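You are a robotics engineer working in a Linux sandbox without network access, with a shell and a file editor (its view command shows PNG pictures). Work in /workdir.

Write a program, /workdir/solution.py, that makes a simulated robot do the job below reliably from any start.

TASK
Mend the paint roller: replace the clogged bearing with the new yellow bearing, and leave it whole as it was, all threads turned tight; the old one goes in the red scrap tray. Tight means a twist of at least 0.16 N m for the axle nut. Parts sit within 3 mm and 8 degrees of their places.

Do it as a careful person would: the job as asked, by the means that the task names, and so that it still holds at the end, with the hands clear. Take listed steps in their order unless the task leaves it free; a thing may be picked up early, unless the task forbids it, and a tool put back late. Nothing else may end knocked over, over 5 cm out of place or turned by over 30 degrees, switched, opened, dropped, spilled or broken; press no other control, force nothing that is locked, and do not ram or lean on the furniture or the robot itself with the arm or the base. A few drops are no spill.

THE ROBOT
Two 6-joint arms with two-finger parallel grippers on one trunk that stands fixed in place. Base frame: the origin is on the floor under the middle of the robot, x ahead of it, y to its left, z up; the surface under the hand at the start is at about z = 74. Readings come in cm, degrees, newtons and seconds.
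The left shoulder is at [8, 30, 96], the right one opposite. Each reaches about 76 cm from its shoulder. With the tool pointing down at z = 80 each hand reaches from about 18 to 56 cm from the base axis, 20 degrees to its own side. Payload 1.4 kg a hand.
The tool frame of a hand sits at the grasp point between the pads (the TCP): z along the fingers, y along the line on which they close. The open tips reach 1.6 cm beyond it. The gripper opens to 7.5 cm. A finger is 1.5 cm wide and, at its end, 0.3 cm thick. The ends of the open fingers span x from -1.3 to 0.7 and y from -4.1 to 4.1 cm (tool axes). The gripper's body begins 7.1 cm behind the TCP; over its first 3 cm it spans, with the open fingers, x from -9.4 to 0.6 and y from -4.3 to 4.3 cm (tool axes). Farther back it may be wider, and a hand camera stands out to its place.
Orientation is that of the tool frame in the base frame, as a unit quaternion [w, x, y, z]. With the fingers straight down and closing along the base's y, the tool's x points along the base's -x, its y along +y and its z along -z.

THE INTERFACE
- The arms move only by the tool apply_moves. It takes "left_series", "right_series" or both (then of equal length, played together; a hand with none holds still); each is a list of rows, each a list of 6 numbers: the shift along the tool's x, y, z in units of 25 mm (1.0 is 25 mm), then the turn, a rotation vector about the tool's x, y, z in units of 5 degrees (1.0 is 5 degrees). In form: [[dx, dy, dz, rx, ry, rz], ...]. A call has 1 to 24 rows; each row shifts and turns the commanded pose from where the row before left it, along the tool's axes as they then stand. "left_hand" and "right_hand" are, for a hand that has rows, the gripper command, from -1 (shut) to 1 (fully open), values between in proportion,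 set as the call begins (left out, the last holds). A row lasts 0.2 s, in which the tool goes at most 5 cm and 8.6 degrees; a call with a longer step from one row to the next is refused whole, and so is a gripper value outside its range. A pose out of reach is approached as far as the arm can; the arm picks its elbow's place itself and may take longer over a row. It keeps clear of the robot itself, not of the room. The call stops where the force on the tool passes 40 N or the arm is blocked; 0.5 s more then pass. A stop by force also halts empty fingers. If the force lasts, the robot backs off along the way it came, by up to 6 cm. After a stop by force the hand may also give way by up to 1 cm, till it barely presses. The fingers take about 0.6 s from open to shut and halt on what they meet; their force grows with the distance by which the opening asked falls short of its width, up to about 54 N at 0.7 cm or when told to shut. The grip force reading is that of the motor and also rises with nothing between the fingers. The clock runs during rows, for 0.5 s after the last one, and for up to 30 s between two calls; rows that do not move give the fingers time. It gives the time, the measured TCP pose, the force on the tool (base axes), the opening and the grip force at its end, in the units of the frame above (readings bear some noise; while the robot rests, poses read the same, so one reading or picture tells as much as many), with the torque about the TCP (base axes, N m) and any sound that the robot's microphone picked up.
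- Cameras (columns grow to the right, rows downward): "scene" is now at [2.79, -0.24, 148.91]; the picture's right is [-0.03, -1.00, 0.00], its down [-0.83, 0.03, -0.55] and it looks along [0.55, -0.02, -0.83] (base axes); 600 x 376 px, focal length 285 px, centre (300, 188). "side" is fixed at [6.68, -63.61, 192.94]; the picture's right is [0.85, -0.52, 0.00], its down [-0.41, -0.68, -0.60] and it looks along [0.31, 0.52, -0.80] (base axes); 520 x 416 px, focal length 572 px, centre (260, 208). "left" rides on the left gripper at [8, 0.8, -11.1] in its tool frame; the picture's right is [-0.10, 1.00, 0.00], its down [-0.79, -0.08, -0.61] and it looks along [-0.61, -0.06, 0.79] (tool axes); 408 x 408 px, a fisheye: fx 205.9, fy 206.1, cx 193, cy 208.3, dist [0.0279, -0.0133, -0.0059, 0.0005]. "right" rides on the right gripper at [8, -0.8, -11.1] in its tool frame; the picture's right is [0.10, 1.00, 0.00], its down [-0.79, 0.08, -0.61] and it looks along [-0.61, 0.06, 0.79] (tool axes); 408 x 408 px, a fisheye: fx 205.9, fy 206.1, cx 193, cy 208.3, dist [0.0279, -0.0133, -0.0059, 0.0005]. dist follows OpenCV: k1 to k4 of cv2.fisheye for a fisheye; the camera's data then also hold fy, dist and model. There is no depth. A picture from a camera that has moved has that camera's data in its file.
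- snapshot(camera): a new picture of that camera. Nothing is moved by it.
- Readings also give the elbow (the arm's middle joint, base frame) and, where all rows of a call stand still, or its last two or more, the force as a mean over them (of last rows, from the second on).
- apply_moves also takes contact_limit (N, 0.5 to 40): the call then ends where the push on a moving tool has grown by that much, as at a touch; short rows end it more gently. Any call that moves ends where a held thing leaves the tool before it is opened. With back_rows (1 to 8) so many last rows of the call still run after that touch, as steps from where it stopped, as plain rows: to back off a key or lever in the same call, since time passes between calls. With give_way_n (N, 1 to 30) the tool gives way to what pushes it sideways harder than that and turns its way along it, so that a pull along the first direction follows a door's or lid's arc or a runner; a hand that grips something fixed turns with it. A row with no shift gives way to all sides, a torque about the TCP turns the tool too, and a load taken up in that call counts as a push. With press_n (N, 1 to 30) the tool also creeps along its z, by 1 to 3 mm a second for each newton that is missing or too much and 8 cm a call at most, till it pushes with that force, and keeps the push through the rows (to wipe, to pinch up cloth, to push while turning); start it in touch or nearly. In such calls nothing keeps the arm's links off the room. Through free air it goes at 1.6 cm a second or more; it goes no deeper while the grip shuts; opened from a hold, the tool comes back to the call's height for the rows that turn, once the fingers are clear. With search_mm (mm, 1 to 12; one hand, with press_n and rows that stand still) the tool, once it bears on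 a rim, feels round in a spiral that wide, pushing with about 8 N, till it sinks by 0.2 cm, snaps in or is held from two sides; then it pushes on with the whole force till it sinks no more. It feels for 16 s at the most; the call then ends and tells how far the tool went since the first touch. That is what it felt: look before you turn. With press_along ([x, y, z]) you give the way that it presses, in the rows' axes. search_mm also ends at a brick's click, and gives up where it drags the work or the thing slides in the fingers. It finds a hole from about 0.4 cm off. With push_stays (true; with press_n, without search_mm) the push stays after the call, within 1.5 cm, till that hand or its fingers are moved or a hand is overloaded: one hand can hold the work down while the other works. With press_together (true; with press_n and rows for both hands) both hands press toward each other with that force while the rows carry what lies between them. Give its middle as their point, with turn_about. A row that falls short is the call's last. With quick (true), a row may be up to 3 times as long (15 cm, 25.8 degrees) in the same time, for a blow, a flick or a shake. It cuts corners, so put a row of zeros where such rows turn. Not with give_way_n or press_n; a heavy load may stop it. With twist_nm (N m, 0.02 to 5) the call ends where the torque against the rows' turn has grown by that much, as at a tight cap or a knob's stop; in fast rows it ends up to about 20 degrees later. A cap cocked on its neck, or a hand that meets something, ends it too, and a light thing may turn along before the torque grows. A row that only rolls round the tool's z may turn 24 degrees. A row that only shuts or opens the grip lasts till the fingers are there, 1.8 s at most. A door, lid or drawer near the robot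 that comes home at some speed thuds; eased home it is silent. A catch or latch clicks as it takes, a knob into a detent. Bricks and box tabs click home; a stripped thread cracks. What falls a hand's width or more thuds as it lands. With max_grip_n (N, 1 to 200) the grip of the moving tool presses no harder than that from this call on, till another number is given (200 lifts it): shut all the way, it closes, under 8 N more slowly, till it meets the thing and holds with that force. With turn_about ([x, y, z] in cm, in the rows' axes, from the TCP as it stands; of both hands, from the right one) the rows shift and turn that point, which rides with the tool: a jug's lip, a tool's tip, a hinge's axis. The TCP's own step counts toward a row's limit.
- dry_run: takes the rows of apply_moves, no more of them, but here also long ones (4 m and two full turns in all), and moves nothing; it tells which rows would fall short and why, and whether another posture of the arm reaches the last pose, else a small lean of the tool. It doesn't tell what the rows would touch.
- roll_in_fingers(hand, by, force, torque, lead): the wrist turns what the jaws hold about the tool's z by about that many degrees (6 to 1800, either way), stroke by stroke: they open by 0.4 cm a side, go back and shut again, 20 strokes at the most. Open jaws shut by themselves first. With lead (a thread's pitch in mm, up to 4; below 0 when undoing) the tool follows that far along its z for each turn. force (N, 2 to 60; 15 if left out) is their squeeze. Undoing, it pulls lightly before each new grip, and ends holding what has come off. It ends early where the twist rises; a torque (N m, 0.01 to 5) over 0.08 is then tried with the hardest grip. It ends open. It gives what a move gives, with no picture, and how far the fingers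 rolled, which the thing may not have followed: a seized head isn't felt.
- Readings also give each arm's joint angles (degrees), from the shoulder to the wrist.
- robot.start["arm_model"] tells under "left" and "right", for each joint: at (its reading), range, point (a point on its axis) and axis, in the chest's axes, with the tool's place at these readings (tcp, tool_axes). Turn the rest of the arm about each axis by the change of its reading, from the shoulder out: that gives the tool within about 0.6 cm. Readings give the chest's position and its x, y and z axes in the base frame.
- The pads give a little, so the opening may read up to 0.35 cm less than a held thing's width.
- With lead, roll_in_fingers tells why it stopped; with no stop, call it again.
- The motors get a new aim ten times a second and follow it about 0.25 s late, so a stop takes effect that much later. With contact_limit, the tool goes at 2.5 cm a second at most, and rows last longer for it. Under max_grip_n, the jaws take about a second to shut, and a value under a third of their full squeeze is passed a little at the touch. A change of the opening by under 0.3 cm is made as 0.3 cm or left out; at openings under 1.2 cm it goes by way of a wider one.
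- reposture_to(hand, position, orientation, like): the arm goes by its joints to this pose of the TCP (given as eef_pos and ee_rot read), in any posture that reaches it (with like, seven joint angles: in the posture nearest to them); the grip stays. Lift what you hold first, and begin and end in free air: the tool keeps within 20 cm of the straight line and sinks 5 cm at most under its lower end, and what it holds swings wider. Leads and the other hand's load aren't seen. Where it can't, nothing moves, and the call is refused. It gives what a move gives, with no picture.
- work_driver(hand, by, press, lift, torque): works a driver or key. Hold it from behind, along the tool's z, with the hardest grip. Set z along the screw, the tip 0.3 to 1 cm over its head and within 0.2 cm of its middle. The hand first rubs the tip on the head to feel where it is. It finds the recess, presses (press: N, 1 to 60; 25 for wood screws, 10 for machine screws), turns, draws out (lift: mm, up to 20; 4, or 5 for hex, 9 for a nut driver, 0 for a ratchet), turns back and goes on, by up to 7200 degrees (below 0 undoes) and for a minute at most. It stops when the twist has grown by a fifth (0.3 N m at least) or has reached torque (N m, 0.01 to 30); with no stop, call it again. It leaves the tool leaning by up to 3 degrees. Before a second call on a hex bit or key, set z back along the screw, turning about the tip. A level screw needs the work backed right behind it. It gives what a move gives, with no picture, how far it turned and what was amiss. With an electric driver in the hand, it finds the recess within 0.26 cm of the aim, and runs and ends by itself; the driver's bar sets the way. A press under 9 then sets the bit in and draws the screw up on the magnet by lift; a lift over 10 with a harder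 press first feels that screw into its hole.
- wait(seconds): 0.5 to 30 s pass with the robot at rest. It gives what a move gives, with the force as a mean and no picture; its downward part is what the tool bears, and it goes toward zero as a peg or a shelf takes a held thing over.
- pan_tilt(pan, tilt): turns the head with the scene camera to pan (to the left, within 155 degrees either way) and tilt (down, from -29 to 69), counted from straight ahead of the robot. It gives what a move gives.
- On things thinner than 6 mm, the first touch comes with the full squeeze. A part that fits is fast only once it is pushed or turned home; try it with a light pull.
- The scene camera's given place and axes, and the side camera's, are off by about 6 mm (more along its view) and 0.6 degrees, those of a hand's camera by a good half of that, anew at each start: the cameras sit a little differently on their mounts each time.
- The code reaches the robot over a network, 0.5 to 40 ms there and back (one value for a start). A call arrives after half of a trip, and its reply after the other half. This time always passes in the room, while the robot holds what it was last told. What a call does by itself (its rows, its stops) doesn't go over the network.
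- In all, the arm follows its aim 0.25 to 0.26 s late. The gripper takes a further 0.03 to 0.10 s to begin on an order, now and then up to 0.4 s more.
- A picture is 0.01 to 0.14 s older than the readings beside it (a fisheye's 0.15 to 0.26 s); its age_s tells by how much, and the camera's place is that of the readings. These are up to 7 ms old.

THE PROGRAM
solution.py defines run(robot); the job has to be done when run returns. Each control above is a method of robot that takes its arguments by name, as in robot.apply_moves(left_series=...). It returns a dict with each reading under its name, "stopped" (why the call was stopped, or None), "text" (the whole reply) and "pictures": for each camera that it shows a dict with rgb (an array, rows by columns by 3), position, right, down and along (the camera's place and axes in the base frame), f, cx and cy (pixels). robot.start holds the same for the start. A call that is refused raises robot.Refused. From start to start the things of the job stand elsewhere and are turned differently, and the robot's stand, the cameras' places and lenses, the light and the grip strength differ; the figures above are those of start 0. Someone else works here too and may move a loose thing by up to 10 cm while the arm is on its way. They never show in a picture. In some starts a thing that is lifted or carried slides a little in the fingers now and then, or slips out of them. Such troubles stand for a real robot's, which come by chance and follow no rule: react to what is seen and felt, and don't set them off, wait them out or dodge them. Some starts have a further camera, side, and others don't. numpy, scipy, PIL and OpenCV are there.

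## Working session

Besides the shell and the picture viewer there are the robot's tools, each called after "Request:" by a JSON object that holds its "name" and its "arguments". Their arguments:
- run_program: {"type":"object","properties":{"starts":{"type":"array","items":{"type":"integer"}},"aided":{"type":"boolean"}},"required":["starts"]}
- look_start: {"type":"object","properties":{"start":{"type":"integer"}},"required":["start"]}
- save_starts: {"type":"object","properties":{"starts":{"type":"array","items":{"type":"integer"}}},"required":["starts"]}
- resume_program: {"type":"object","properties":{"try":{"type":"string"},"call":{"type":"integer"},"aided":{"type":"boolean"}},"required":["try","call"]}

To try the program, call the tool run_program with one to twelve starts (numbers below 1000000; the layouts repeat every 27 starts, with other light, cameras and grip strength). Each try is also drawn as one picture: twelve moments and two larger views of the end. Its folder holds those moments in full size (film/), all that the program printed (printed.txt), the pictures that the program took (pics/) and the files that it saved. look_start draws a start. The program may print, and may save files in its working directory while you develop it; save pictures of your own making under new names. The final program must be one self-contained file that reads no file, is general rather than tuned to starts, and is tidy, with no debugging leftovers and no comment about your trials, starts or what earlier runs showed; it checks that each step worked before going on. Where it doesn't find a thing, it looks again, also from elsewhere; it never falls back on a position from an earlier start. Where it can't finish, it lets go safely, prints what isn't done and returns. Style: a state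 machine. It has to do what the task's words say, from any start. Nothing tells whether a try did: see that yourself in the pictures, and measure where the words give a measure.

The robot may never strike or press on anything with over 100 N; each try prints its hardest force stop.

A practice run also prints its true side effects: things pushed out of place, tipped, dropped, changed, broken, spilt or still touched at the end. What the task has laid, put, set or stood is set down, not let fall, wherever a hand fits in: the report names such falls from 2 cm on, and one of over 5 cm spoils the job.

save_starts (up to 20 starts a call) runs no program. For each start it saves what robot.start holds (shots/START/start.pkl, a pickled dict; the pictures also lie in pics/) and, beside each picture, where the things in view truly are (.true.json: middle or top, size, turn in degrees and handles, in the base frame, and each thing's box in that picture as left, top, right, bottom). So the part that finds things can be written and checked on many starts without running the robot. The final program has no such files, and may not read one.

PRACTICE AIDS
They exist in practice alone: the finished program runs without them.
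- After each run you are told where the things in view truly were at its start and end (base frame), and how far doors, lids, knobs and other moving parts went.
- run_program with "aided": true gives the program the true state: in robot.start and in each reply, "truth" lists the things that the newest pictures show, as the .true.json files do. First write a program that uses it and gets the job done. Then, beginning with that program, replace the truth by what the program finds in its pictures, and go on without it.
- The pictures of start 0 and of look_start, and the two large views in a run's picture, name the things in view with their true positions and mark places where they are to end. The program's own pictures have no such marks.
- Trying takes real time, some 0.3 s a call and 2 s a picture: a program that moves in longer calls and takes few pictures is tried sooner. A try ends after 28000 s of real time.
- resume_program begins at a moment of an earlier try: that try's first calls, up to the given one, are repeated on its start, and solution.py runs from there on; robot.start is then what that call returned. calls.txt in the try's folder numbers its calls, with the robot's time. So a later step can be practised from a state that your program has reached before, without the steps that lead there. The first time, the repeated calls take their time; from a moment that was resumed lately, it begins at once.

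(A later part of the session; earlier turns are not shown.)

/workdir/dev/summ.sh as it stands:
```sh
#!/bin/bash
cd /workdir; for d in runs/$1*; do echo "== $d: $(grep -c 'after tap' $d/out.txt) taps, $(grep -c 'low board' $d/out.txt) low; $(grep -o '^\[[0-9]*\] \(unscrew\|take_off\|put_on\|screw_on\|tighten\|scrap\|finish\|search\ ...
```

Request:
{"name": "run_program", "arguments": {"starts": [1,3,4,5,6,7,8,9,11,13,14,15], "aided": true}}

```text
start 1: the program ran to its end; ended at 626 s after 407 calls; force stops 0; side effects: none; picture: runs/023_start1/film.png
truly, at the start (base frame, cm): new yellow bearing middle [47.5, 13.1, 75.7], turned 167.0 degrees; short roller sleeve middle [48.0, 23.0, 83.3], turned -90.0 degrees; black end bearing middle [48.0, 23.0, 88.3], turned -90.0 degrees; axle nut middle [48.0, 23.0, 89.7], turned -90.0 degrees; clogged bearing middle [48.0, 23.0, 78.7], turned -90.0 degrees; roller scrap top [56.0, -28.5, 75.3], turned -90.0 degrees; red scrap tray middle [56.0, -28.5, 76.0], turned -90.0 degrees; clamped roller frame middle [55.7, 23.0, 82.6], turned -90.0 degrees; roller work board middle [57.0, -3.0, 74.4], turned -90.0 degrees; wax pot middle [79.7, 32.0, 77.1], turned -90.0 degrees; green touch-up pot middle [79.7, 24.0, 77.5], turned -90.0 degrees
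truly, at the end (base frame, cm): new yellow bearing middle [47.5, 13.1, 75.7], turned 167.0 degrees; orange roller core middle [44.1, -7.8, 79.9], turned -125.0 degrees; short roller sleeve middle [43.9, -7.7, 79.8], turned -125.0 degrees; black end bearing middle [49.0, 5.0, 75.4], turned 169.0 degrees; axle nut middle [55.3, 9.9, 75.6], turned -118.0 degrees; clogged bearing middle [47.9, 23.0, 78.7], turned -90.0 degrees; roller scrap top [56.0, -28.5, 75.3], turned -90.0 degrees; clamped roller frame middle [55.8, 23.0, 82.6], turned -90.0 degrees; roller work board middle [57.0, -3.0, 74.4], turned -90.0 degrees; green touch-up pot middle [79.7, 24.0, 77.5], turned -90.0 degrees; wax pot middle [79.7, 32.0, 77.1], turned -90.0 degrees; red scrap tray middle [56.0, -28.5, 76.0], turned -90.0 degrees

start 3: the program ran to its end; ended at 2240 s after 1508 calls; force stops 0; side effects: none; picture: runs/023_start3/film.png
truly, at the start (base frame, cm): new yellow bearing middle [44.4, -0.1, 75.7], turned 132.0 degrees; short roller sleeve middle [48.0, 18.0, 83.3], turned -90.0 degrees; black end bearing middle [48.0, 18.0, 88.3], turned -90.0 degrees; axle nut middle [48.0, 18.0, 89.7], turned -90.0 degrees; clogged bearing middle [48.0, 18.0, 78.7], turned -90.0 degrees; roller scrap top [56.0, -33.5, 75.3], turned -90.0 degrees; red scrap tray middle [56.0, -33.5, 76.0], turned -90.0 degrees; clamped roller frame middle [55.7, 18.0, 82.6], turned -90.0 degrees; roller work board middle [57.0, -8.0, 74.4], turned -90.0 degrees; wax pot middle [79.7, 27.0, 77.1], turned -90.0 degrees; green touch-up pot middle [79.7, 19.0, 77.5], turned -90.0 degrees
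truly, at the end (base frame, cm): new yellow bearing middle [48.0, 17.9, 78.7], turned 154.0 degrees; short roller sleeve middle [48.2, 18.0, 83.3], turned -79.0 degrees; black end bearing middle [48.0, 17.8, 88.3], turned -118.0 degrees; axle nut middle [48.0, 17.9, 89.7], turned -145.0 degrees; clogged bearing middle [56.5, -33.6, 76.1], turned -163.0 degrees; roller scrap top [56.0, -33.5, 75.3], turned -90.0 degrees; red scrap tray middle [56.0, -33.5, 76.0], turned -90.0 degrees; clamped roller frame middle [55.7, 17.9, 82.6], turned -90.0 degrees

start 4: the program ran to its end; ended at 631 s after 404 calls; force stops 0; side effects: none; picture: runs/023_start4/film.png
truly, at the start (base frame, cm): new yellow bearing middle [49.9, 3.1, 75.7], turned -112.0 degrees; short roller sleeve middle [48.0, 23.0, 83.3], turned -90.0 degrees; black end bearing middle [48.0, 23.0, 88.3], turned -90.0 degrees; axle nut middle [48.0, 23.0, 89.7], turned -90.0 degrees; clogged bearing middle [48.0, 23.0, 78.7], turned -90.0 degrees; roller scrap top [56.0, -28.5, 75.3], turned -90.0 degrees; red scrap tray middle [56.0, -28.5, 76.0], turned -90.0 degrees; clamped roller frame middle [55.7, 23.0, 82.6], turned -90.0 degrees; roller work board middle [57.0, -3.0, 74.4], turned -90.0 degrees; wax pot middle [79.7, 32.0, 77.1], turned -90.0 degrees; green touch-up pot middle [79.7, 24.0, 77.5], turned -90.0 degrees
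truly, at the end (base frame, cm): new yellow bearing middle [49.9, 3.1, 75.7], turned -112.0 degrees; orange roller core middle [43.9, -9.8, 79.9], turned -127.0 degrees; short roller sleeve middle [43.9, -9.9, 79.8], turned -127.0 degrees; black end bearing middle [54.9, 10.0, 75.4], turned -111.0 degrees; axle nut middle [45.4, 10.1, 75.6], turned -113.0 degrees; clogged bearing middle [47.9, 23.0, 78.7], turned -89.0 degrees; roller scrap top [56.0, -28.5, 75.3], turned -90.0 degrees; clamped roller frame middle [55.7, 23.0, 82.6], turned -90.0 degrees; roller work board middle [57.0, -3.0, 74.4], turned -90.0 degrees; green touch-up pot middle [79.7, 24.0, 77.5], turned -90.0 degrees; wax pot middle [79.7, 32.0, 77.1], turned -90.0 degrees; red scrap tray middle [56.0, -28.5, 76.0], turned -90.0 degrees

start 5: the program ran to its end; ended at 1634 s after 1051 calls; force stops 0; side effects: none; picture: runs/023_start5/film.png
truly, at the start (base frame, cm): new yellow bearing middle [36.2, 10.3, 75.7], turned -19.0 degrees; short roller sleeve middle [43.0, 23.0, 83.3], turned -90.0 degrees; black end bearing middle [43.0, 23.0, 88.3], turned -90.0 degrees; axle nut middle [43.0, 23.0, 89.7], turned -90.0 degrees; clogged bearing middle [43.0, 23.0, 78.7], turned -90.0 degrees; roller scrap top [51.0, -28.5, 75.3], turned -90.0 degrees; red scrap tray middle [51.0, -28.5, 76.0], turned -90.0 degrees; clamped roller frame middle [50.7, 23.0, 82.6], turned -90.0 degrees; roller work board middle [52.0, -3.0, 74.4], turned -90.0 degrees; wax pot middle [74.7, 32.0, 77.1], turned -90.0 degrees; green touch-up pot middle [74.7, 24.0, 77.5], turned -90.0 degrees
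truly, at the end (base frame, cm): new yellow bearing middle [43.0, 23.0, 78.7], turned -27.0 degrees; short roller sleeve middle [42.9, 23.1, 83.3], turned -89.0 degrees; black end bearing middle [43.0, 23.0, 88.3], turned -89.0 degrees; axle nut middle [43.0, 23.0, 89.7], turned -97.0 degrees; clogged bearing middle [50.5, -28.5, 76.1], turned -115.0 degrees; roller scrap top [51.0, -28.5, 75.3], turned -90.0 degrees; red scrap tray middle [51.0, -28.5, 76.0], turned -90.0 degrees; clamped roller frame middle [50.7, 23.0, 82.6], turned -90.0 degrees

start 6: the program ran to its end; ended at 597 s after 347 calls; force stops 0; side effects: none; picture: runs/023_start6/film.png
truly, at the start (base frame, cm): new yellow bearing middle [34.2, 9.8, 75.7], turned -3.0 degrees; short roller sleeve middle [38.0, 28.0, 83.3], turned -90.0 degrees; black end bearing middle [38.0, 28.0, 88.3], turned -90.0 degrees; axle nut middle [38.0, 28.0, 89.7], turned -90.0 degrees; clogged bearing middle [38.0, 28.0, 78.7], turned -90.0 degrees; roller scrap top [46.0, -23.5, 75.3], turned -90.0 degrees; red scrap tray middle [46.0, -23.5, 76.0], turned -90.0 degrees; roller work board middle [47.0, 2.0, 74.4], turned -90.0 degrees; clamped roller frame middle [45.7, 28.0, 82.6], turned -90.0 degrees; yellow duster middle [81.4, -38.2, 76.3], its own corners [[71.9, -30.9, 74.1], [74.8, -39.3, 74.1], [74.0, -48.4, 74.6], [87.7, -33.5, 74.1]], 26% lying open
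truly, at the end (base frame, cm): new yellow bearing middle [34.2, 9.8, 75.7], turned -3.0 degrees; orange roller core middle [45.0, -0.1, 79.9], turned -123.0 degrees; short roller sleeve middle [44.9, -0.1, 79.8], turned -123.0 degrees; black end bearing middle [46.9, 14.0, 75.4], turned -107.0 degrees; axle nut middle [39.9, 15.0, 75.6], turned -112.0 degrees; clogged bearing middle [37.9, 28.0, 78.7], turned -88.0 degrees; roller scrap top [46.0, -23.5, 75.3], turned -90.0 degrees; clamped roller frame middle [45.7, 28.0, 82.6], turned -90.0 degrees; roller work board middle [47.0, 2.0, 74.4], turned -90.0 degrees; green touch-up pot middle [69.7, 29.0, 77.5], turned -90.0 degrees; red scrap tray middle [46.0, -23.5, 76.0], turned -90.0 degrees; wax pot middle [69.7, 37.0, 77.1], turned -90.0 degrees

start 7: the program ran to its end; ended at 1797 s after 1171 calls; force stops 0; side effects: none; picture: runs/023_start7/film.png
truly, at the start (base frame, cm): new yellow bearing middle [52.2, 12.8, 75.7], turned -102.0 degrees; short roller sleeve middle [48.0, 23.0, 83.3], turned -90.0 degrees; black end bearing middle [48.0, 23.0, 88.3], turned -90.0 degrees; axle nut middle [48.0, 23.0, 89.7], turned -90.0 degrees; clogged bearing middle [48.0, 23.0, 78.7], turned -90.0 degrees; roller scrap top [56.0, -28.5, 75.3], turned -90.0 degrees; red scrap tray middle [56.0, -28.5, 76.0], turned -90.0 degrees; clamped roller frame middle [55.7, 23.0, 82.6], turned -90.0 degrees; roller work board middle [57.0, -3.0, 74.4], turned -90.0 degrees; wax pot middle [79.7, 32.0, 77.1], turned -90.0 degrees; green touch-up pot middle [79.7, 24.0, 77.5], turned -90.0 degrees
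truly, at the end (base frame, cm): new yellow bearing middle [48.0, 23.0, 78.7], turned -122.0 degrees; short roller sleeve middle [47.9, 23.1, 83.3], turned -95.0 degrees; black end bearing middle [48.0, 23.0, 88.3], turned -78.0 degrees; axle nut middle [48.0, 23.0, 89.7], turned -53.0 degrees; clogged bearing middle [55.5, -28.7, 76.1], turned -103.0 degrees; roller scrap top [56.0, -28.5, 75.3], turned -90.0 degrees; red scrap tray middle [56.0, -28.5, 76.0], turned -90.0 degrees; clamped roller frame middle [55.8, 23.0, 82.6], turned -90.0 degrees

start 8: the program ran to its end; ended at 839 s after 487 calls; force stops 0; side effects: none; picture: runs/023_start8/film.png
truly, at the start (base frame, cm): new yellow bearing middle [42.9, 15.9, 75.7], turned -112.0 degrees; short roller sleeve middle [43.0, 28.0, 83.3], turned -90.0 degrees; black end bearing middle [43.0, 28.0, 88.3], turned -90.0 degrees; axle nut middle [43.0, 28.0, 89.7], turned -90.0 degrees; clogged bearing middle [43.0, 28.0, 78.7], turned -90.0 degrees; roller scrap top [51.0, -23.5, 75.3], turned -90.0 degrees; red scrap tray middle [51.0, -23.5, 76.0], turned -90.0 degrees; roller work board middle [52.0, 2.0, 74.4], turned -90.0 degrees
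truly, at the end (base frame, cm): new yellow bearing middle [42.9, 15.9, 75.7], turned -112.0 degrees; orange roller core middle [33.0, 0.5, 77.1], turned -133.0 degrees; short roller sleeve middle [37.8, -5.0, 77.6], turned -139.0 degrees; black end bearing middle [45.0, 8.0, 75.4], turned -127.0 degrees; axle nut middle [50.6, 15.0, 75.6], turned -105.0 degrees; clogged bearing middle [43.1, 28.0, 78.7], turned -89.0 degrees; roller scrap top [51.0, -23.5, 75.3], turned -90.0 degrees; red scrap tray middle [51.0, -23.5, 76.0], turned -90.0 degrees; roller work board middle [52.0, 2.0, 74.4], turned -90.0 degrees

start 9: the program ran to its end; ended at 1596 s after 1025 calls; force stops 0; side effects: none; picture: runs/023_start9/film.png
truly, at the start (base frame, cm): new yellow bearing middle [45.6, 15.8, 75.7], turned -175.0 degrees; short roller sleeve middle [43.0, 28.0, 83.3], turned -90.0 degrees; black end bearing middle [43.0, 28.0, 88.3], turned -90.0 degrees; axle nut middle [43.0, 28.0, 89.7], turned -90.0 degrees; clogged bearing middle [43.0, 28.0, 78.7], turned -90.0 degrees; roller scrap top [51.0, -23.5, 75.3], turned -90.0 degrees; red scrap tray middle [51.0, -23.5, 76.0], turned -90.0 degrees; roller work board middle [52.0, 2.0, 74.4], turned -90.0 degrees
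truly, at the end (base frame, cm): new yellow bearing middle [43.0, 28.0, 78.7], turned 69.0 degrees; short roller sleeve middle [42.9, 27.9, 83.3], turned -87.0 degrees; black end bearing middle [43.0, 28.0, 88.3], turned -88.0 degrees; axle nut middle [43.0, 28.0, 89.7], turned -71.0 degrees; clogged bearing middle [51.0, -24.5, 76.1], turned -133.0 degrees; roller scrap top [51.0, -23.5, 75.3], turned -90.0 degrees; red scrap tray middle [51.0, -23.5, 76.0], turned -90.0 degrees

start 11: the program ran to its end; ended at 663 s after 397 calls; force stops 0; side effects: none; picture: runs/023_start11/film.png
truly, at the start (base frame, cm): new yellow bearing middle [49.4, 22.6, 75.7], turned 21.0 degrees; short roller sleeve middle [48.0, 33.0, 83.3], turned -90.0 degrees; black end bearing middle [48.0, 33.0, 88.3], turned -90.0 degrees; axle nut middle [48.0, 33.0, 89.7], turned -90.0 degrees; clogged bearing middle [48.0, 33.0, 78.7], turned -90.0 degrees; roller scrap top [56.0, -18.5, 75.3], turned -90.0 degrees; red scrap tray middle [56.0, -18.5, 76.0], turned -90.0 degrees; roller work board middle [57.0, 7.0, 74.4], turned -90.0 degrees
truly, at the end (base frame, cm): new yellow bearing middle [49.4, 22.6, 75.7], turned 21.0 degrees; orange roller core middle [44.1, -5.0, 79.9], turned -146.0 degrees; short roller sleeve middle [49.8, 6.3, 79.8], turned -131.0 degrees; black end bearing middle [57.1, 18.9, 75.4], turned -102.0 degrees; axle nut middle [43.8, 18.0, 75.6], turned -74.0 degrees; clogged bearing middle [48.0, 33.0, 78.7], turned -98.0 degrees; roller scrap top [56.0, -18.5, 75.3], turned -90.0 degrees; clamped roller frame middle [55.8, 33.0, 82.6], turned -90.0 degrees; roller work board middle [57.0, 7.0, 74.4], turned -90.0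 degrees; green touch-up pot middle [79.7, 34.0, 77.5], turned -90.0 degrees; wax pot middle [79.7, 42.0, 77.1], turned -90.0 degrees; orange touch-up pot middle [89.7, 34.0, 77.5], turned -90.0 degrees; red scrap tray middle [56.0, -18.5, 76.0], turned -90.0 degrees

start 13: the program ran to its end; ended at 721 s after 444 calls; force stops 0; side effects: none; picture: runs/023_start13/film.png
truly, at the start (base frame, cm): new yellow bearing middle [29.1, -16.9, 75.7], turned 135.0 degrees; short roller sleeve middle [46.7, -7.1, 83.3], turned -135.0 degrees; black end bearing middle [46.7, -7.1, 88.3], turned -135.0 degrees; axle nut middle [46.7, -7.1, 89.7], turned -135.0 degrees; clogged bearing middle [46.7, -7.1, 78.7], turned -135.0 degrees; roller scrap top [15.9, -49.1, 75.3], turned -135.0 degrees; roller work board middle [34.6, -31.8, 74.4], turned -135.0 degrees; clamped roller frame middle [52.1, -12.6, 82.6], turned -135.0 degrees; roller leaflet middle [54.3, -58.8, 87.3], turned -129.0 degrees; green touch-up pot middle [69.8, -28.8, 77.5], turned -135.0 degrees; red scrap tray middle [15.9, -49.1, 76.0], turned -135.0 degrees; wax pot middle [75.4, -23.1, 77.1], turned -135.0 degrees; orange touch-up pot middle [76.9, -35.9, 77.5], turned -135.0 degrees; touch-up goods board middle [79.7, -33.0, 74.4], turned -135.0 degrees; blue touch-up pot middle [82.5, -30.2, 77.5], turned -135.0 degrees
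truly, at the end (base frame, cm): new yellow bearing middle [29.1, -16.9, 75.7], turned 135.0 degrees; orange roller core middle [38.0, -29.6, 76.6], turned 155.0 degrees; short roller sleeve middle [28.8, -32.5, 77.6], turned 86.0 degrees; black end bearing middle [44.1, -23.8, 75.4], turned -160.0 degrees; axle nut middle [38.6, -17.9, 75.6], turned -136.0 degrees; clogged bearing middle [46.2, -7.5, 78.7], turned -156.0 degrees; roller scrap top [15.9, -49.2, 75.3], turned -135.0 degrees; clamped roller frame middle [51.8, -12.8, 82.6], turned -133.0 degrees; roller work board middle [34.7, -31.8, 74.4], turned -135.0 degrees; green touch-up pot middle [69.8, -28.8, 77.5], turned -135.0 degrees; wax pot middle [75.4, -23.1, 77.1], turned -135.0 degrees; orange touch-up pot middle [76.9, -35.9, 77.5], turned -135.0 degrees

start 14: the program ran to its end; ended at 1733 s after 1104 calls; force stops 0; side effects: none; picture: runs/023_start14/film.png
truly, at the start (base frame, cm): new yellow bearing middle [49.5, 10.9, 75.7], turned 29.0 degrees; short roller sleeve middle [48.0, 23.0, 83.3], turned -90.0 degrees; black end bearing middle [48.0, 23.0, 88.3], turned -90.0 degrees; axle nut middle [48.0, 23.0, 89.7], turned -90.0 degrees; clogged bearing middle [48.0, 23.0, 78.7], turned -90.0 degrees; roller scrap top [56.0, -28.5, 75.3], turned -90.0 degrees; red scrap tray middle [56.0, -28.5, 76.0], turned -90.0 degrees; clamped roller frame middle [55.7, 23.0, 82.6], turned -90.0 degrees; roller work board middle [57.0, -3.0, 74.4], turned -90.0 degrees; wax pot middle [79.7, 32.0, 77.1], turned -90.0 degrees; green touch-up pot middle [79.7, 24.0, 77.5], turned -90.0 degrees
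truly, at the end (base frame, cm): new yellow bearing middle [48.0, 23.0, 78.7], turned 25.0 degrees; short roller sleeve middle [47.8, 23.0, 83.3], turned -90.0 degrees; black end bearing middle [48.0, 23.0, 88.3], turned -74.0 degrees; axle nut middle [48.0, 23.0, 89.7], turned -94.0 degrees; clogged bearing middle [56.0, -28.7, 76.1], turned -67.0 degrees; roller scrap top [56.0, -28.5, 75.3], turned -90.0 degrees; red scrap tray middle [56.0, -28.5, 76.0], turned -90.0 degrees; clamped roller frame middle [55.8, 23.0, 82.6], turned -90.0 degrees

start 15: the program ran to its end; ended at 1658 s after 1111 calls; force stops 0; side effects: none; picture: runs/023_start15/film.png
truly, at the start (base frame, cm): new yellow bearing middle [39.8, 6.5, 75.7], turned -14.0 degrees; short roller sleeve middle [43.0, 23.0, 83.3], turned -90.0 degrees; black end bearing middle [43.0, 23.0, 88.3], turned -90.0 degrees; axle nut middle [43.0, 23.0, 89.7], turned -90.0 degrees; clogged bearing middle [43.0, 23.0, 78.7], turned -90.0 degrees; roller scrap top [51.0, -28.5, 75.3], turned -90.0 degrees; red scrap tray middle [51.0, -28.5, 76.0], turned -90.0 degrees; clamped roller frame middle [50.7, 23.0, 82.6], turned -90.0 degrees; roller work board middle [52.0, -3.0, 74.4], turned -90.0 degrees; wax pot middle [74.7, 32.0, 77.1], turned -90.0 degrees; green touch-up pot middle [74.7, 24.0, 77.5], turned -90.0 degrees
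truly, at the end (base frame, cm): new yellow bearing middle [43.0, 23.1, 78.7], turned 6.0 degrees; short roller sleeve middle [43.2, 22.9, 83.3], turned -93.0 degrees; black end bearing middle [43.0, 23.1, 88.3], turned -94.0 degrees; axle nut middle [43.1, 23.0, 89.7], turned -133.0 degrees; clogged bearing middle [50.9, -28.1, 76.1], turned -107.0 degrees; roller scrap top [51.0, -28.5, 75.3], turned -90.0 degrees; red scrap tray middle [51.0, -28.5, 76.0], turned -90.0 degrees; clamped roller frame middle [50.8, 23.0, 82.6], turned -90.0 degrees
```

```bash
cd /workdir; dev/summ.sh 023
```

```text
== runs/023_start1: 0 taps, 1 low; 25se 28un 194ta 226ta 298ta 310se 328ta 338se 347ta 357se 375ta 385se 403ta 
[304] Trouble: the core is not where it was.
[332] Trouble: the core is not where it was.
[351] Trouble: the core is not where it was.
[379] Trouble: the core is not where it was.
[407] Trouble: the core is not where it was.
== runs/023_start11: 0 taps, 2 low; 26se 29un 179ta 198se 198ta 256ta 305ta 356ta 368se 368ta 380se 380ta 392se 392ta 
[191] STOPPED stopped in row 3 (left hand): the held thing left the tool; the commanded pose is now the measured one
[191] Trouble: the left arm was stopped: stopped in row 3 (left hand): the held thing left the tool; the commanded pose is now the measured one.
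[361] Trouble: the clogged bearing is not where it was.
[373] Trouble: the clogged bearing is not where it was.
[385] Trouble: the clogged bearing is not where it was.
[397] Trouble: the clogged bearing is not where it was.
== runs/023_start13: 0 taps, 3 low; 26se 29un 190ta 227se 227ta 276ta 376se 389ta 401se 414ta 426se 439ta 
[220] Trouble: the fingers missed the end bearing.
[344] SOUND heard: thud
[369] Trouble: the sleeve does not stand where it was set down.
[394] Trouble: the core is not where it was.
[419] Trouble: the core is not where it was.
[444] Trouble: the core is not where it was.
== runs/023_start14: 5 taps, 6 low; 25se 28un 186ta 215ta 281ta 338ta 369pu 450pu 527pu 580pu 704pu 746sc 766ti 821sc 933ti 959sc 1012se 1012sc 1058se 1058sc 1102fi 
[766] STOPPED stopped in row 3 (left hand): the torque grew by the amount asked; the commanded pose is now the measured one
[933] STOPPED stopped in row 7 (left hand): the torque grew by the amount asked; the commanded pose is now the measured one
[1000] Trouble: the fingers missed the clogged bearing.
[1046] Trouble: the fingers missed the clogged bearing.
== runs/023_start15: 19 taps, 6 low; 25se 28un 176ta 206ta 249ta 282ta 315pu 454pu 537pu 548se 551pu 607pu 713pu 814sc 834ti 888sc 997ti 1041sc 1109fi 
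[542] Trouble: the sleeve is not where it was.
[834] STOPPED stopped in row 4 (left hand): the torque grew by the amount asked; the commanded pose is now the measured one
[997] STOPPED stopped in row 19 (left hand): the torque grew by the amount asked; the commanded pose is now the measured one
== runs/023_start3: 8 taps, 14 low; 26se 29un 182ta 211ta 261ta 298ta 330pu 400pu 620pu 720pu 774pu 846sc 868ti 922sc 932ti 990sc 1001ti 1054sc 1080ti 1145sc 1191ti 1250sc 1314ti 1340sc 1407se 1407sc 1457se 1457sc 1506fi 
[868] STOPPED stopped in row 4 (left hand): the torque grew by the amount asked; the commanded pose is now the measured one
[932] STOPPED stopped in row 15 (left hand): the torque grew by the amount asked; the commanded pose is now the measured one
[1001] STOPPED stopped in row 9 (left hand): the torque grew by the amount asked; the commanded pose is now the measured one
[1080] STOPPED stopped in row 3 (left hand): the torque grew by the amount asked; the commanded pose is now the measured one
[1191] STOPPED stopped in row 3 (left hand): the torque grew by the amount asked; the commanded pose is now the measured one
[1314] STOPPED stopped in row 15 (left hand): the torque grew by the amount asked; the commanded pose is now the measured one
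[1395] Trouble: the fingers missed the clogged bearing.
[1445] Trouble: the fingers missed the clogged bearing.
== runs/023_start4: 0 taps, 3 low; 25se 28un 200ta 234ta 358ta 370se 370ta 380se 380ta 390se 390ta 400se 400ta 
[364] Trouble: the core is not where it was.
[374] Trouble: the core is not where it was.
[384] Trouble: the core is not where it was.
[394] Trouble: the core is not where it was.
[404] Trouble: the core is not where it was.
== runs/023_start5: 5 taps, 7 low; 25se 28un 180ta 211ta 271ta 310ta 344pu 399pu 468pu 514pu 563pu 595sc 635ti 688sc 761ti 815sc 830ti 885sc 908ti 964sc 972ti 987sc 1049fi 
[635] STOPPED stopped in row 6 (left hand): the torque grew by the amount asked; the commanded pose is now the measured one
[761] STOPPED stopped in row 9 (left hand): the torque grew by the amount asked; the commanded pose is now the measured one
[830] STOPPED stopped in row 4 (left hand): the torque grew by the amount asked; the commanded pose is now the measured one
[908] STOPPED stopped in row 15 (left hand): the torque grew by the amount asked; the commanded pose is now the measured one
[972] STOPPED stopped in row 7 (left hand): the torque grew by the amount asked; the commanded pose is now the measured one
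== runs/023_start6: 0 taps, 4 low; 26se 29un 164ta 196ta 293ta 306se 306ta 318se 318ta 330se 330ta 342se 342ta 
[299] Trouble: the core is not where it was.
[311] Trouble: the core is not where it was.
[323] Trouble: the core is not where it was.
[335] Trouble: the core is not where it was.
[347] Trouble: the core is not where it was.
== runs/023_start7: 6 taps, 9 low; 25se 28un 184ta 213ta 266ta 302ta 333pu 410pu 523pu 535se 538pu 596pu 669pu 714sc 762ti 818sc 863ti 918sc 939ti 1004sc 1042ti 1061sc 1116se 1116sc 1169fi 
[528] Trouble: the sleeve is not where it was.
[762] STOPPED stopped in row 3 (left hand): the torque grew by the amount asked; the commanded pose is now the measured one
[863] STOPPED stopped in row 10 (left hand): the torque grew by the amount asked; the commanded pose is now the measured one
[939] STOPPED stopped in row 10 (left hand): the torque grew by the amount asked; the commanded pose is now the measured one
[1042] STOPPED stopped in row 6 (left hand): the torque grew by the amount asked; the commanded pose is now the measured one
[1104] Trouble: the fingers missed the clogged bearing.
== runs/023_start8: 0 taps, 3 low; 26se 29un 171ta 202ta 289se 354se 402se 450se 
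[283] Trouble: the sleeve does not stand where it was set down.
[343] Trouble: the sleeve is nowhere in sight.
[391] Trouble: the sleeve is nowhere in sight.
[439] Trouble: the sleeve is nowhere in sight.
[487] Trouble: the sleeve is nowhere in sight.
== runs/023_start9: 18 taps, 14 low; 26se 29un 174ta 205ta 249ta 283ta 319pu 372pu 441pu 498pu 535se 535pu 717pu 809sc 934ti 972sc 1023fi 
[528] Trouble: the fingers missed the end bearing.
[934] STOPPED stopped in row 15 (left hand): the torque grew by the amount asked; the commanded pose is now the measured one
```

```bash
cd /workdir && wc -l src/*.py dev/*.py && cat src/f_job.py
```

```text
   288 src/a_geom.py
   140 src/b_board.py
   181 src/c_parts.py
   275 src/d_arm.py
   321 src/e_hand.py
   314 src/f_job.py
    14 dev/aided.py
    57 dev/base.py
    15 dev/calls.py
    43 dev/cam.py
    26 dev/e1.py
    31 dev/e10.py
    18 dev/e11.py
    25 dev/e2.py
    21 dev/e3.py
    30 dev/e4.py
    15 dev/e5.py
    32 dev/e6.py
    30 dev/e7.py
    51 dev/e8.py
    21 dev/e9.py
    60 dev/fit0.py
    90 dev/harness.py
    15 dev/joints.py
    28 dev/kin.py
    18 dev/lag.py
    31 dev/lag2.py
    47 dev/lib.py
    18 dev/mont.py
    23 dev/shape.py
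    10 dev/strip.py
    25 dev/tints.py
  2313 total


# ---------------------------------------------------------------- the job

PITCH = 0.15
THREAD = 0.87          # how far the nut rises till it is off
TIGHT = 0.36          # the twist that is read on a tight nut, the wrist's own friction included
STROKE = 150.0
RISE = PITCH * STROKE / 360


class Job:
    """The state machine: each state is a method that returns the next one."""

    def __init__(self, robot):
        self.link, self.bench = Link(robot), Bench()
        self.hands = [Hand(self.link, side, self.bench) for side in ("left", "right")]
        self.hand = None
        self.threaded, self.tight = True, False

    def run(self):
        state, troubles = self.survey, 0
        while state:
            try:
                state = state()
            except Trouble as trouble:
                print(f"Trouble: {trouble}.")
                troubles += 1
                state = None if troubles > 4 else self.recover

    def survey(self):
        for hand in self.hands:
            hand.stand_by()
        for pan, tilt in ((0, 55), (-30, 58), (30, 58), (-60, 58), (60, 58), (0, 40)):
            self.link.call("pan_tilt", pan=pan, tilt=tilt)
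            self.link.call("wait", seconds=0.5)
            board = find_board(self.link.view("scene"), lambda pose: sum((hand.body(pose) for hand in self.hands), []))
            if board:
                break
        else:
            raise Trouble("the work board is nowhere in sight")
        for hand in self.hands:
            hand.board = board
        self.hand = max(self.hands, key=lambda hand: hand.plan_grasp(self.bench.nut)[1])
        self.bench.tray = find_tray(self.head_view(), [])
        self.use(self.hand)
        return self.search

    def head_view(self):
        view = self.link.view("scene")
        view.pose = self.hand.board.inv @ view.pose
        return view

    def use(self, hand):
        """Gets the other hand out of the way, and this one ready."""
        for other in self.hands:
            if other is not hand:
                other.park()
        if not hand.calibrated:
            hand.calibrate(np.zeros(3) if hand is self.hand else np.array([4.0, -44.0, 0.0]))
        return hand

    def lookouts(self):
        """Views of the board, one after another, from more and more places."""
        for roll in (0, 60, -60):
            for y in (-14, -28, 0):
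                yield self.hand, self.use(self.hand).overlook(np.array([4.0, y, 0.0]), roll)
        for hand in self.hands:
            if hand is not self.hand:
                for y in (-28, -42):
                    yield hand, self.use(hand).overlook(np.array([4.0, y, 0.0]))

    def search(self):
        """Finds the parts whose places are not known."""
        lost = [part for part in self.bench.parts if part.pose is None]
        for hand, view in self.lookouts() if lost else ():
            for part in lost:
                part.pose = part.pose or hand.spot(part, view)
            if all(part.pose for part in lost):
                break
        for part in lost:
            if part.pose is None:
                raise Trouble(f"the {part.name} is nowhere in sight")
        return self.choose

    def recover(self):
        bench = self.bench
        for hand in self.hands:
            if hand.calibrated:
                if hand.held and abs(hand.width - hand.held.width) < 0.6:
                    if hand.held in bench.stack:
                        raise SystemError("still held")
                    if np.hypot(*hand.pose.p[:2]) < 3:
                        hand.carry(upright(0, 0, AXLE_TOP + 1.5, heading_of(hand.pose)))
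                    hand.set_down(self.free_spot(hand))
                if hand.held:
                    hand.held.pose, hand.held = upright(0, 0, hand.held.seat) if hand.held in bench.stack else None, None
                hand.set_opening(7.5)
                hand.move(hand.pose.shifted(3 * UP))
        view = self.use(self.hand).overlook(np.array([4.0, -14, 0.0]))
        for part in bench.parts:
            if part not in bench.stack and part.pose and not self.hand.measure(part, view):
                part.pose = None
        return self.search

    def choose(self):
        bench = self.bench
        wanted = [bench.new, bench.core, bench.sleeve, bench.end_bearing, bench.nut]
        if bench.stack != wanted[:len(bench.stack)]:
            return self.unscrew if self.threaded else self.take_off
        if bench.stack != wanted:
            self.part = wanted[len(bench.stack)]
            return self.put_on
        if not self.tight:
            return self.screw_on
        if not bench.in_tray:
            return self.scrap
        return self.finish

    def on_axle(self, z, heading=0.0):
        return upright(*self.hand.plate.p[:2], z, heading)

    def free_spot(self, hand, receiver=None, lean=None):
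        """A place on the board for the part in a hand, with room round it, which `receiver` reaches with that lean."""
        part = hand.held
        x, y = np.meshgrid(np.arange(BOARD[0] + 4, 16, 1.0), np.arange(-44, PLATE[2] - 3.9, 1.0))
        spots = np.c_[x.ravel(), y.ravel(), np.zeros(x.size)]
        things = [(p.pose.p, p.radius, p.height + p.pose.p[2]) for p in self.bench.parts if p is not part and p.pose]
        things += [(hand.plate((x, 0, 0)), 2.0, 10.0) for x in range(0, 20, 3)] + [(tray.p, 8.0, 2.2) for tray in [self.bench.tray] if tray]
        room = np.min([(np.linalg.norm((spots - place)[:, :2], axis=1) - radius - part.radius)
                       / (9.0 if max(top, part.height) > 5 else 3.5) for place, radius, top in things], axis=0)
        score = np.minimum(room, 1.0) - np.linalg.norm(spots, axis=1) / 200
        for spot in spots[np.argsort(-score)][:(room > 0.3).sum()]:
            if all(h.can_reach(spot, grip) for h, grip in ((hand, hand.grip), (receiver, part.grip(lean))) if h):
                if hand.plan_release(spot)[1] > 0.4:
                    return spot
        if receiver:
            return self.free_spot(hand)
        raise Trouble(f"there is no free place for the {part.name}")

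    def fetch(self, part, hand, leans):
        """Picks up a loose part; if it is out of that hand's reach, it is first moved nearer."""
        for _ in range(3):
            lean, score = hand.best_lean(part, leans)
            if score >= 0:
                return self.use(hand).pick_up(part, lean)
            options = [(*h.best_lean(part, (part.lean, 10, 25, 40)), h) for h in (hand, *self.hands)]
            lean, score, helper = max(options, key=lambda option: option[1])
            self.use(helper).pick_up(part, lean)
            helper.set_down(self.free_spot(helper, hand, leans[-1]))
        raise Trouble(f"the {part.name} cannot be brought within reach")

    def scrapper(self):
        """The hand that is nearer to the tray."""
        tray = self.bench.tray.p if self.bench.tray else np.array([9.0, BOARD[2], 0.0])
        return min(self.hands, key=lambda hand: np.linalg.norm(hand.board(tray) - hand.kinematics.points[0]))

    def at_nut(self, angle, rise=0.0):
        """The tool's pose on the nut, at an angle from the middle of the wrist's range."""
        nut = self.bench.nut
        return upright(*nut.pose.p + rise * UP, self.hand.outward(nut.pose.p) + angle) @ nut.grip().inv

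    def turn_wrist(self, to, rise=(0.0, 0.0), step=7.5, **options):
        """Turns the hand about the nut to an angle, in rows of `step` degrees, going from one height to another."""
        hand = self.hand
        now = wrapped(heading_of(hand.tool_at(hand.aim)) - hand.outward(self.bench.nut.pose.p))
        hand.move(*[self.at_nut(*row) for row in np.linspace((now, rise[0]), (to, rise[1]), int(abs(to - now) / step) + 2)],
                  speed=2.7, **options)

    def regrip_nut(self, angle, force):
        hand, nut = self.hand, self.bench.nut
        hand.set_opening(nut.width + 1.2)
        self.turn_wrist(angle, (0.5, 0.5))
        hand.move(self.at_nut(angle, 0.1), speed=0.2, rest=0)
        hand.settle(self.at_nut(angle), 0.12, 0.1)
        hand.shut_on(nut, force)

    def nut_is_free(self):
        """A light pull tells whether the nut has left its thread."""
        hand = self.hand
        tool, before = hand.tool_at(hand.aim), hand.pose.p[2]
        hand.move(tool.shifted(0.7 * UP), speed=0.4)
        free = hand.pose.p[2] - before > 0.3
        if not free:
            hand.move(tool)
        return free

    def unscrew(self):
        hand, nut = self.hand, self.bench.nut
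        hand.approach(nut)
        for count in range(40):
            self.regrip_nut(-STROKE / 2, 50)
            self.turn_wrist(STROKE / 2, (0, RISE))
            nut.pose = nut.pose.shifted(RISE * UP)
            if nut.pose.p[2] > nut.seat + THREAD + 0.05 and count % 2 == 0:
                hand.hold(nut)
                if self.nut_is_free():
                    self.threaded = False
                    return self.lift_off
                hand.held = None
            if count % 4 == 3:
                hand.measure(nut, hand.look(), 0.1)
        raise Trouble("the nut does not come off")

    def take_off(self):
        self.hand.take(self.bench.stack[-1])
        return self.lift_off

    def lift_off(self):
        hand, bench = self.hand, self.bench
        part = hand.held
        start = hand.pose @ hand.grip
        heading = heading_of(hand.pose)
        place = start.p[:2] if part is bench.core else hand.plate.p[:2]
        for rise in {bench.sleeve: (1.5, 4.0, 7.0), bench.core: (2.5,)}.get(part, ()):
            hand.carry(upright(*place, part.seat + rise, heading), 0.4)
            hand.align(upright(*place, part.seat + rise, heading), 0.15, 2)
        hand.carry(upright(*place, AXLE_TOP + 1.5, heading), 0.5)
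        bench.stack.pop()
        hand.held_pose()
        hand.set_down(self.free_spot(hand, self.scrapper(), 30) if part is bench.clogged else self.free_spot(hand))
        return self.choose

    def slip_over(self, place, entry, heading, depth=0.6):
        """Lowers the held part past an edge at the height `entry`; where it catches, it lifts and tries beside."""
        hand = self.hand
        for count in range(20):
            angle, off = 2.4 * count, 0.05 * np.sqrt(max(count - 1, 0))
            went = hand.tap(upright(*place + off * np.array([np.cos(angle), np.sin(angle)]), entry, heading), depth, 0.06)
            if hand.held_pose().p[2] < entry - 0.4 * depth and went:
                return
        raise Trouble(f"the {hand.held.name} does not go on")

    def put_on(self):
        hand, bench, part = self.hand, self.bench, self.part
        place = (bench.core.pose if part is bench.sleeve else hand.plate).p[:2]
        self.fetch(part, hand, (part.lean,))
        seat = np.r_[place, part.seat]
        beside = hand.solids(part, *bench.stack)[1:]
        heading, score = hand.best_heading(seat, hand.grip, AXLE_TOP + 1.5 - part.seat, hand.opening_for(part), beside)
        hand.travel(upright(*place, AXLE_TOP + 1.5, heading) @ hand.grip.inv)
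        hand.held_pose()
        if part is bench.nut:
            self.slip_over(place, AXLE_TOP, heading)
            bench.stack.append(part)
            return self.screw_on
        entry = {bench.core: 4.7, bench.sleeve: 13.5}.get(part, AXLE_TOP)
        if entry < AXLE_TOP:
            hand.align(upright(*place, AXLE_TOP + 1.0, heading), 0.3, 2)
            hand.carry(upright(*place, entry + 1.2, heading))
            hand.held_pose()
        self.slip_over(place, entry, heading)
        hand.carry(upright(*place, part.seat + 0.5, heading), 0.4)
        hand.align(upright(*place, part.seat + 0.3, heading), 0.1, 2)
        hand.carry(upright(*place, part.seat - 0.3, heading), 0.2)
        pose = hand.held_pose()
        bench.stack.append(part)
        hand.let_go(upright(*pose.p[:2], part.seat))
        hand.measure(part, hand.look())
        return self.choose

    def screw_on(self):
        """Runs the nut down, stroke by stroke, till the twist rises."""
        hand, nut = self.hand, self.bench.nut
        for count in range(30):
            if hand.held:
                hand.held, nut.pose = None, self.on_axle(nut.seat + THREAD - 0.1)
            else:
                self.regrip_nut(STROKE / 2, 30)
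            try:
                self.turn_wrist(-STROKE / 2, (-0.1, -0.1 - RISE), 3.5, twist_nm=0.1)
            except Stopped:
                return self.tighten
            nut.pose.p[2] = max(nut.pose.p[2] - 0.85 * RISE, nut.seat)
            if count % 3 == 0:
                hand.measure(nut, hand.look(), 0.1)
        raise Trouble("the nut does not run down its thread")

    def tighten(self):
        hand, nut = self.hand, self.bench.nut
        hand.set_opening(nut.width + 1.2)
        hand.move(hand.pose.shifted(0.6 * UP), speed=0.3)
        hand.measure(nut, hand.look(), 0.15)
        self.regrip_nut(20, 50)
        for angle in range(19, -25, -1):
            self.turn_wrist(angle)
            if hand.reading("ft_torque")[2] > TIGHT:
                hand.held = nut
                hand.let_go(nut.pose)
                self.tight = True
                return self.choose
        return self.screw_on

    def locate_tray(self, hand):
        bench = self.bench
        for roll, y in ((0, 0), (50, 0), (-50, 0), (0, 12)):
            point = (bench.tray.p if bench.tray else np.array([9.0, BOARD[2] + 8, 0.0])) + (0, y, 0)
            tray = find_tray(hand.overlook(point, roll), hand.solids(bench.tray))
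            if tray:
                bench.tray = tray
                return
        raise Trouble("the scrap tray is nowhere in sight")

    def scrap(self):
        bench, hand = self.bench, self.scrapper()
        self.locate_tray(self.use(hand))
        self.fetch(bench.clogged, hand, (10, 25, 35))
        hand.set_down(bench.tray((0, 0, TRAY_FLOOR)), 0.15)
        bench.in_tray = True
        return self.choose

    def finish(self):
        for hand in self.hands:
            hand.park()
```

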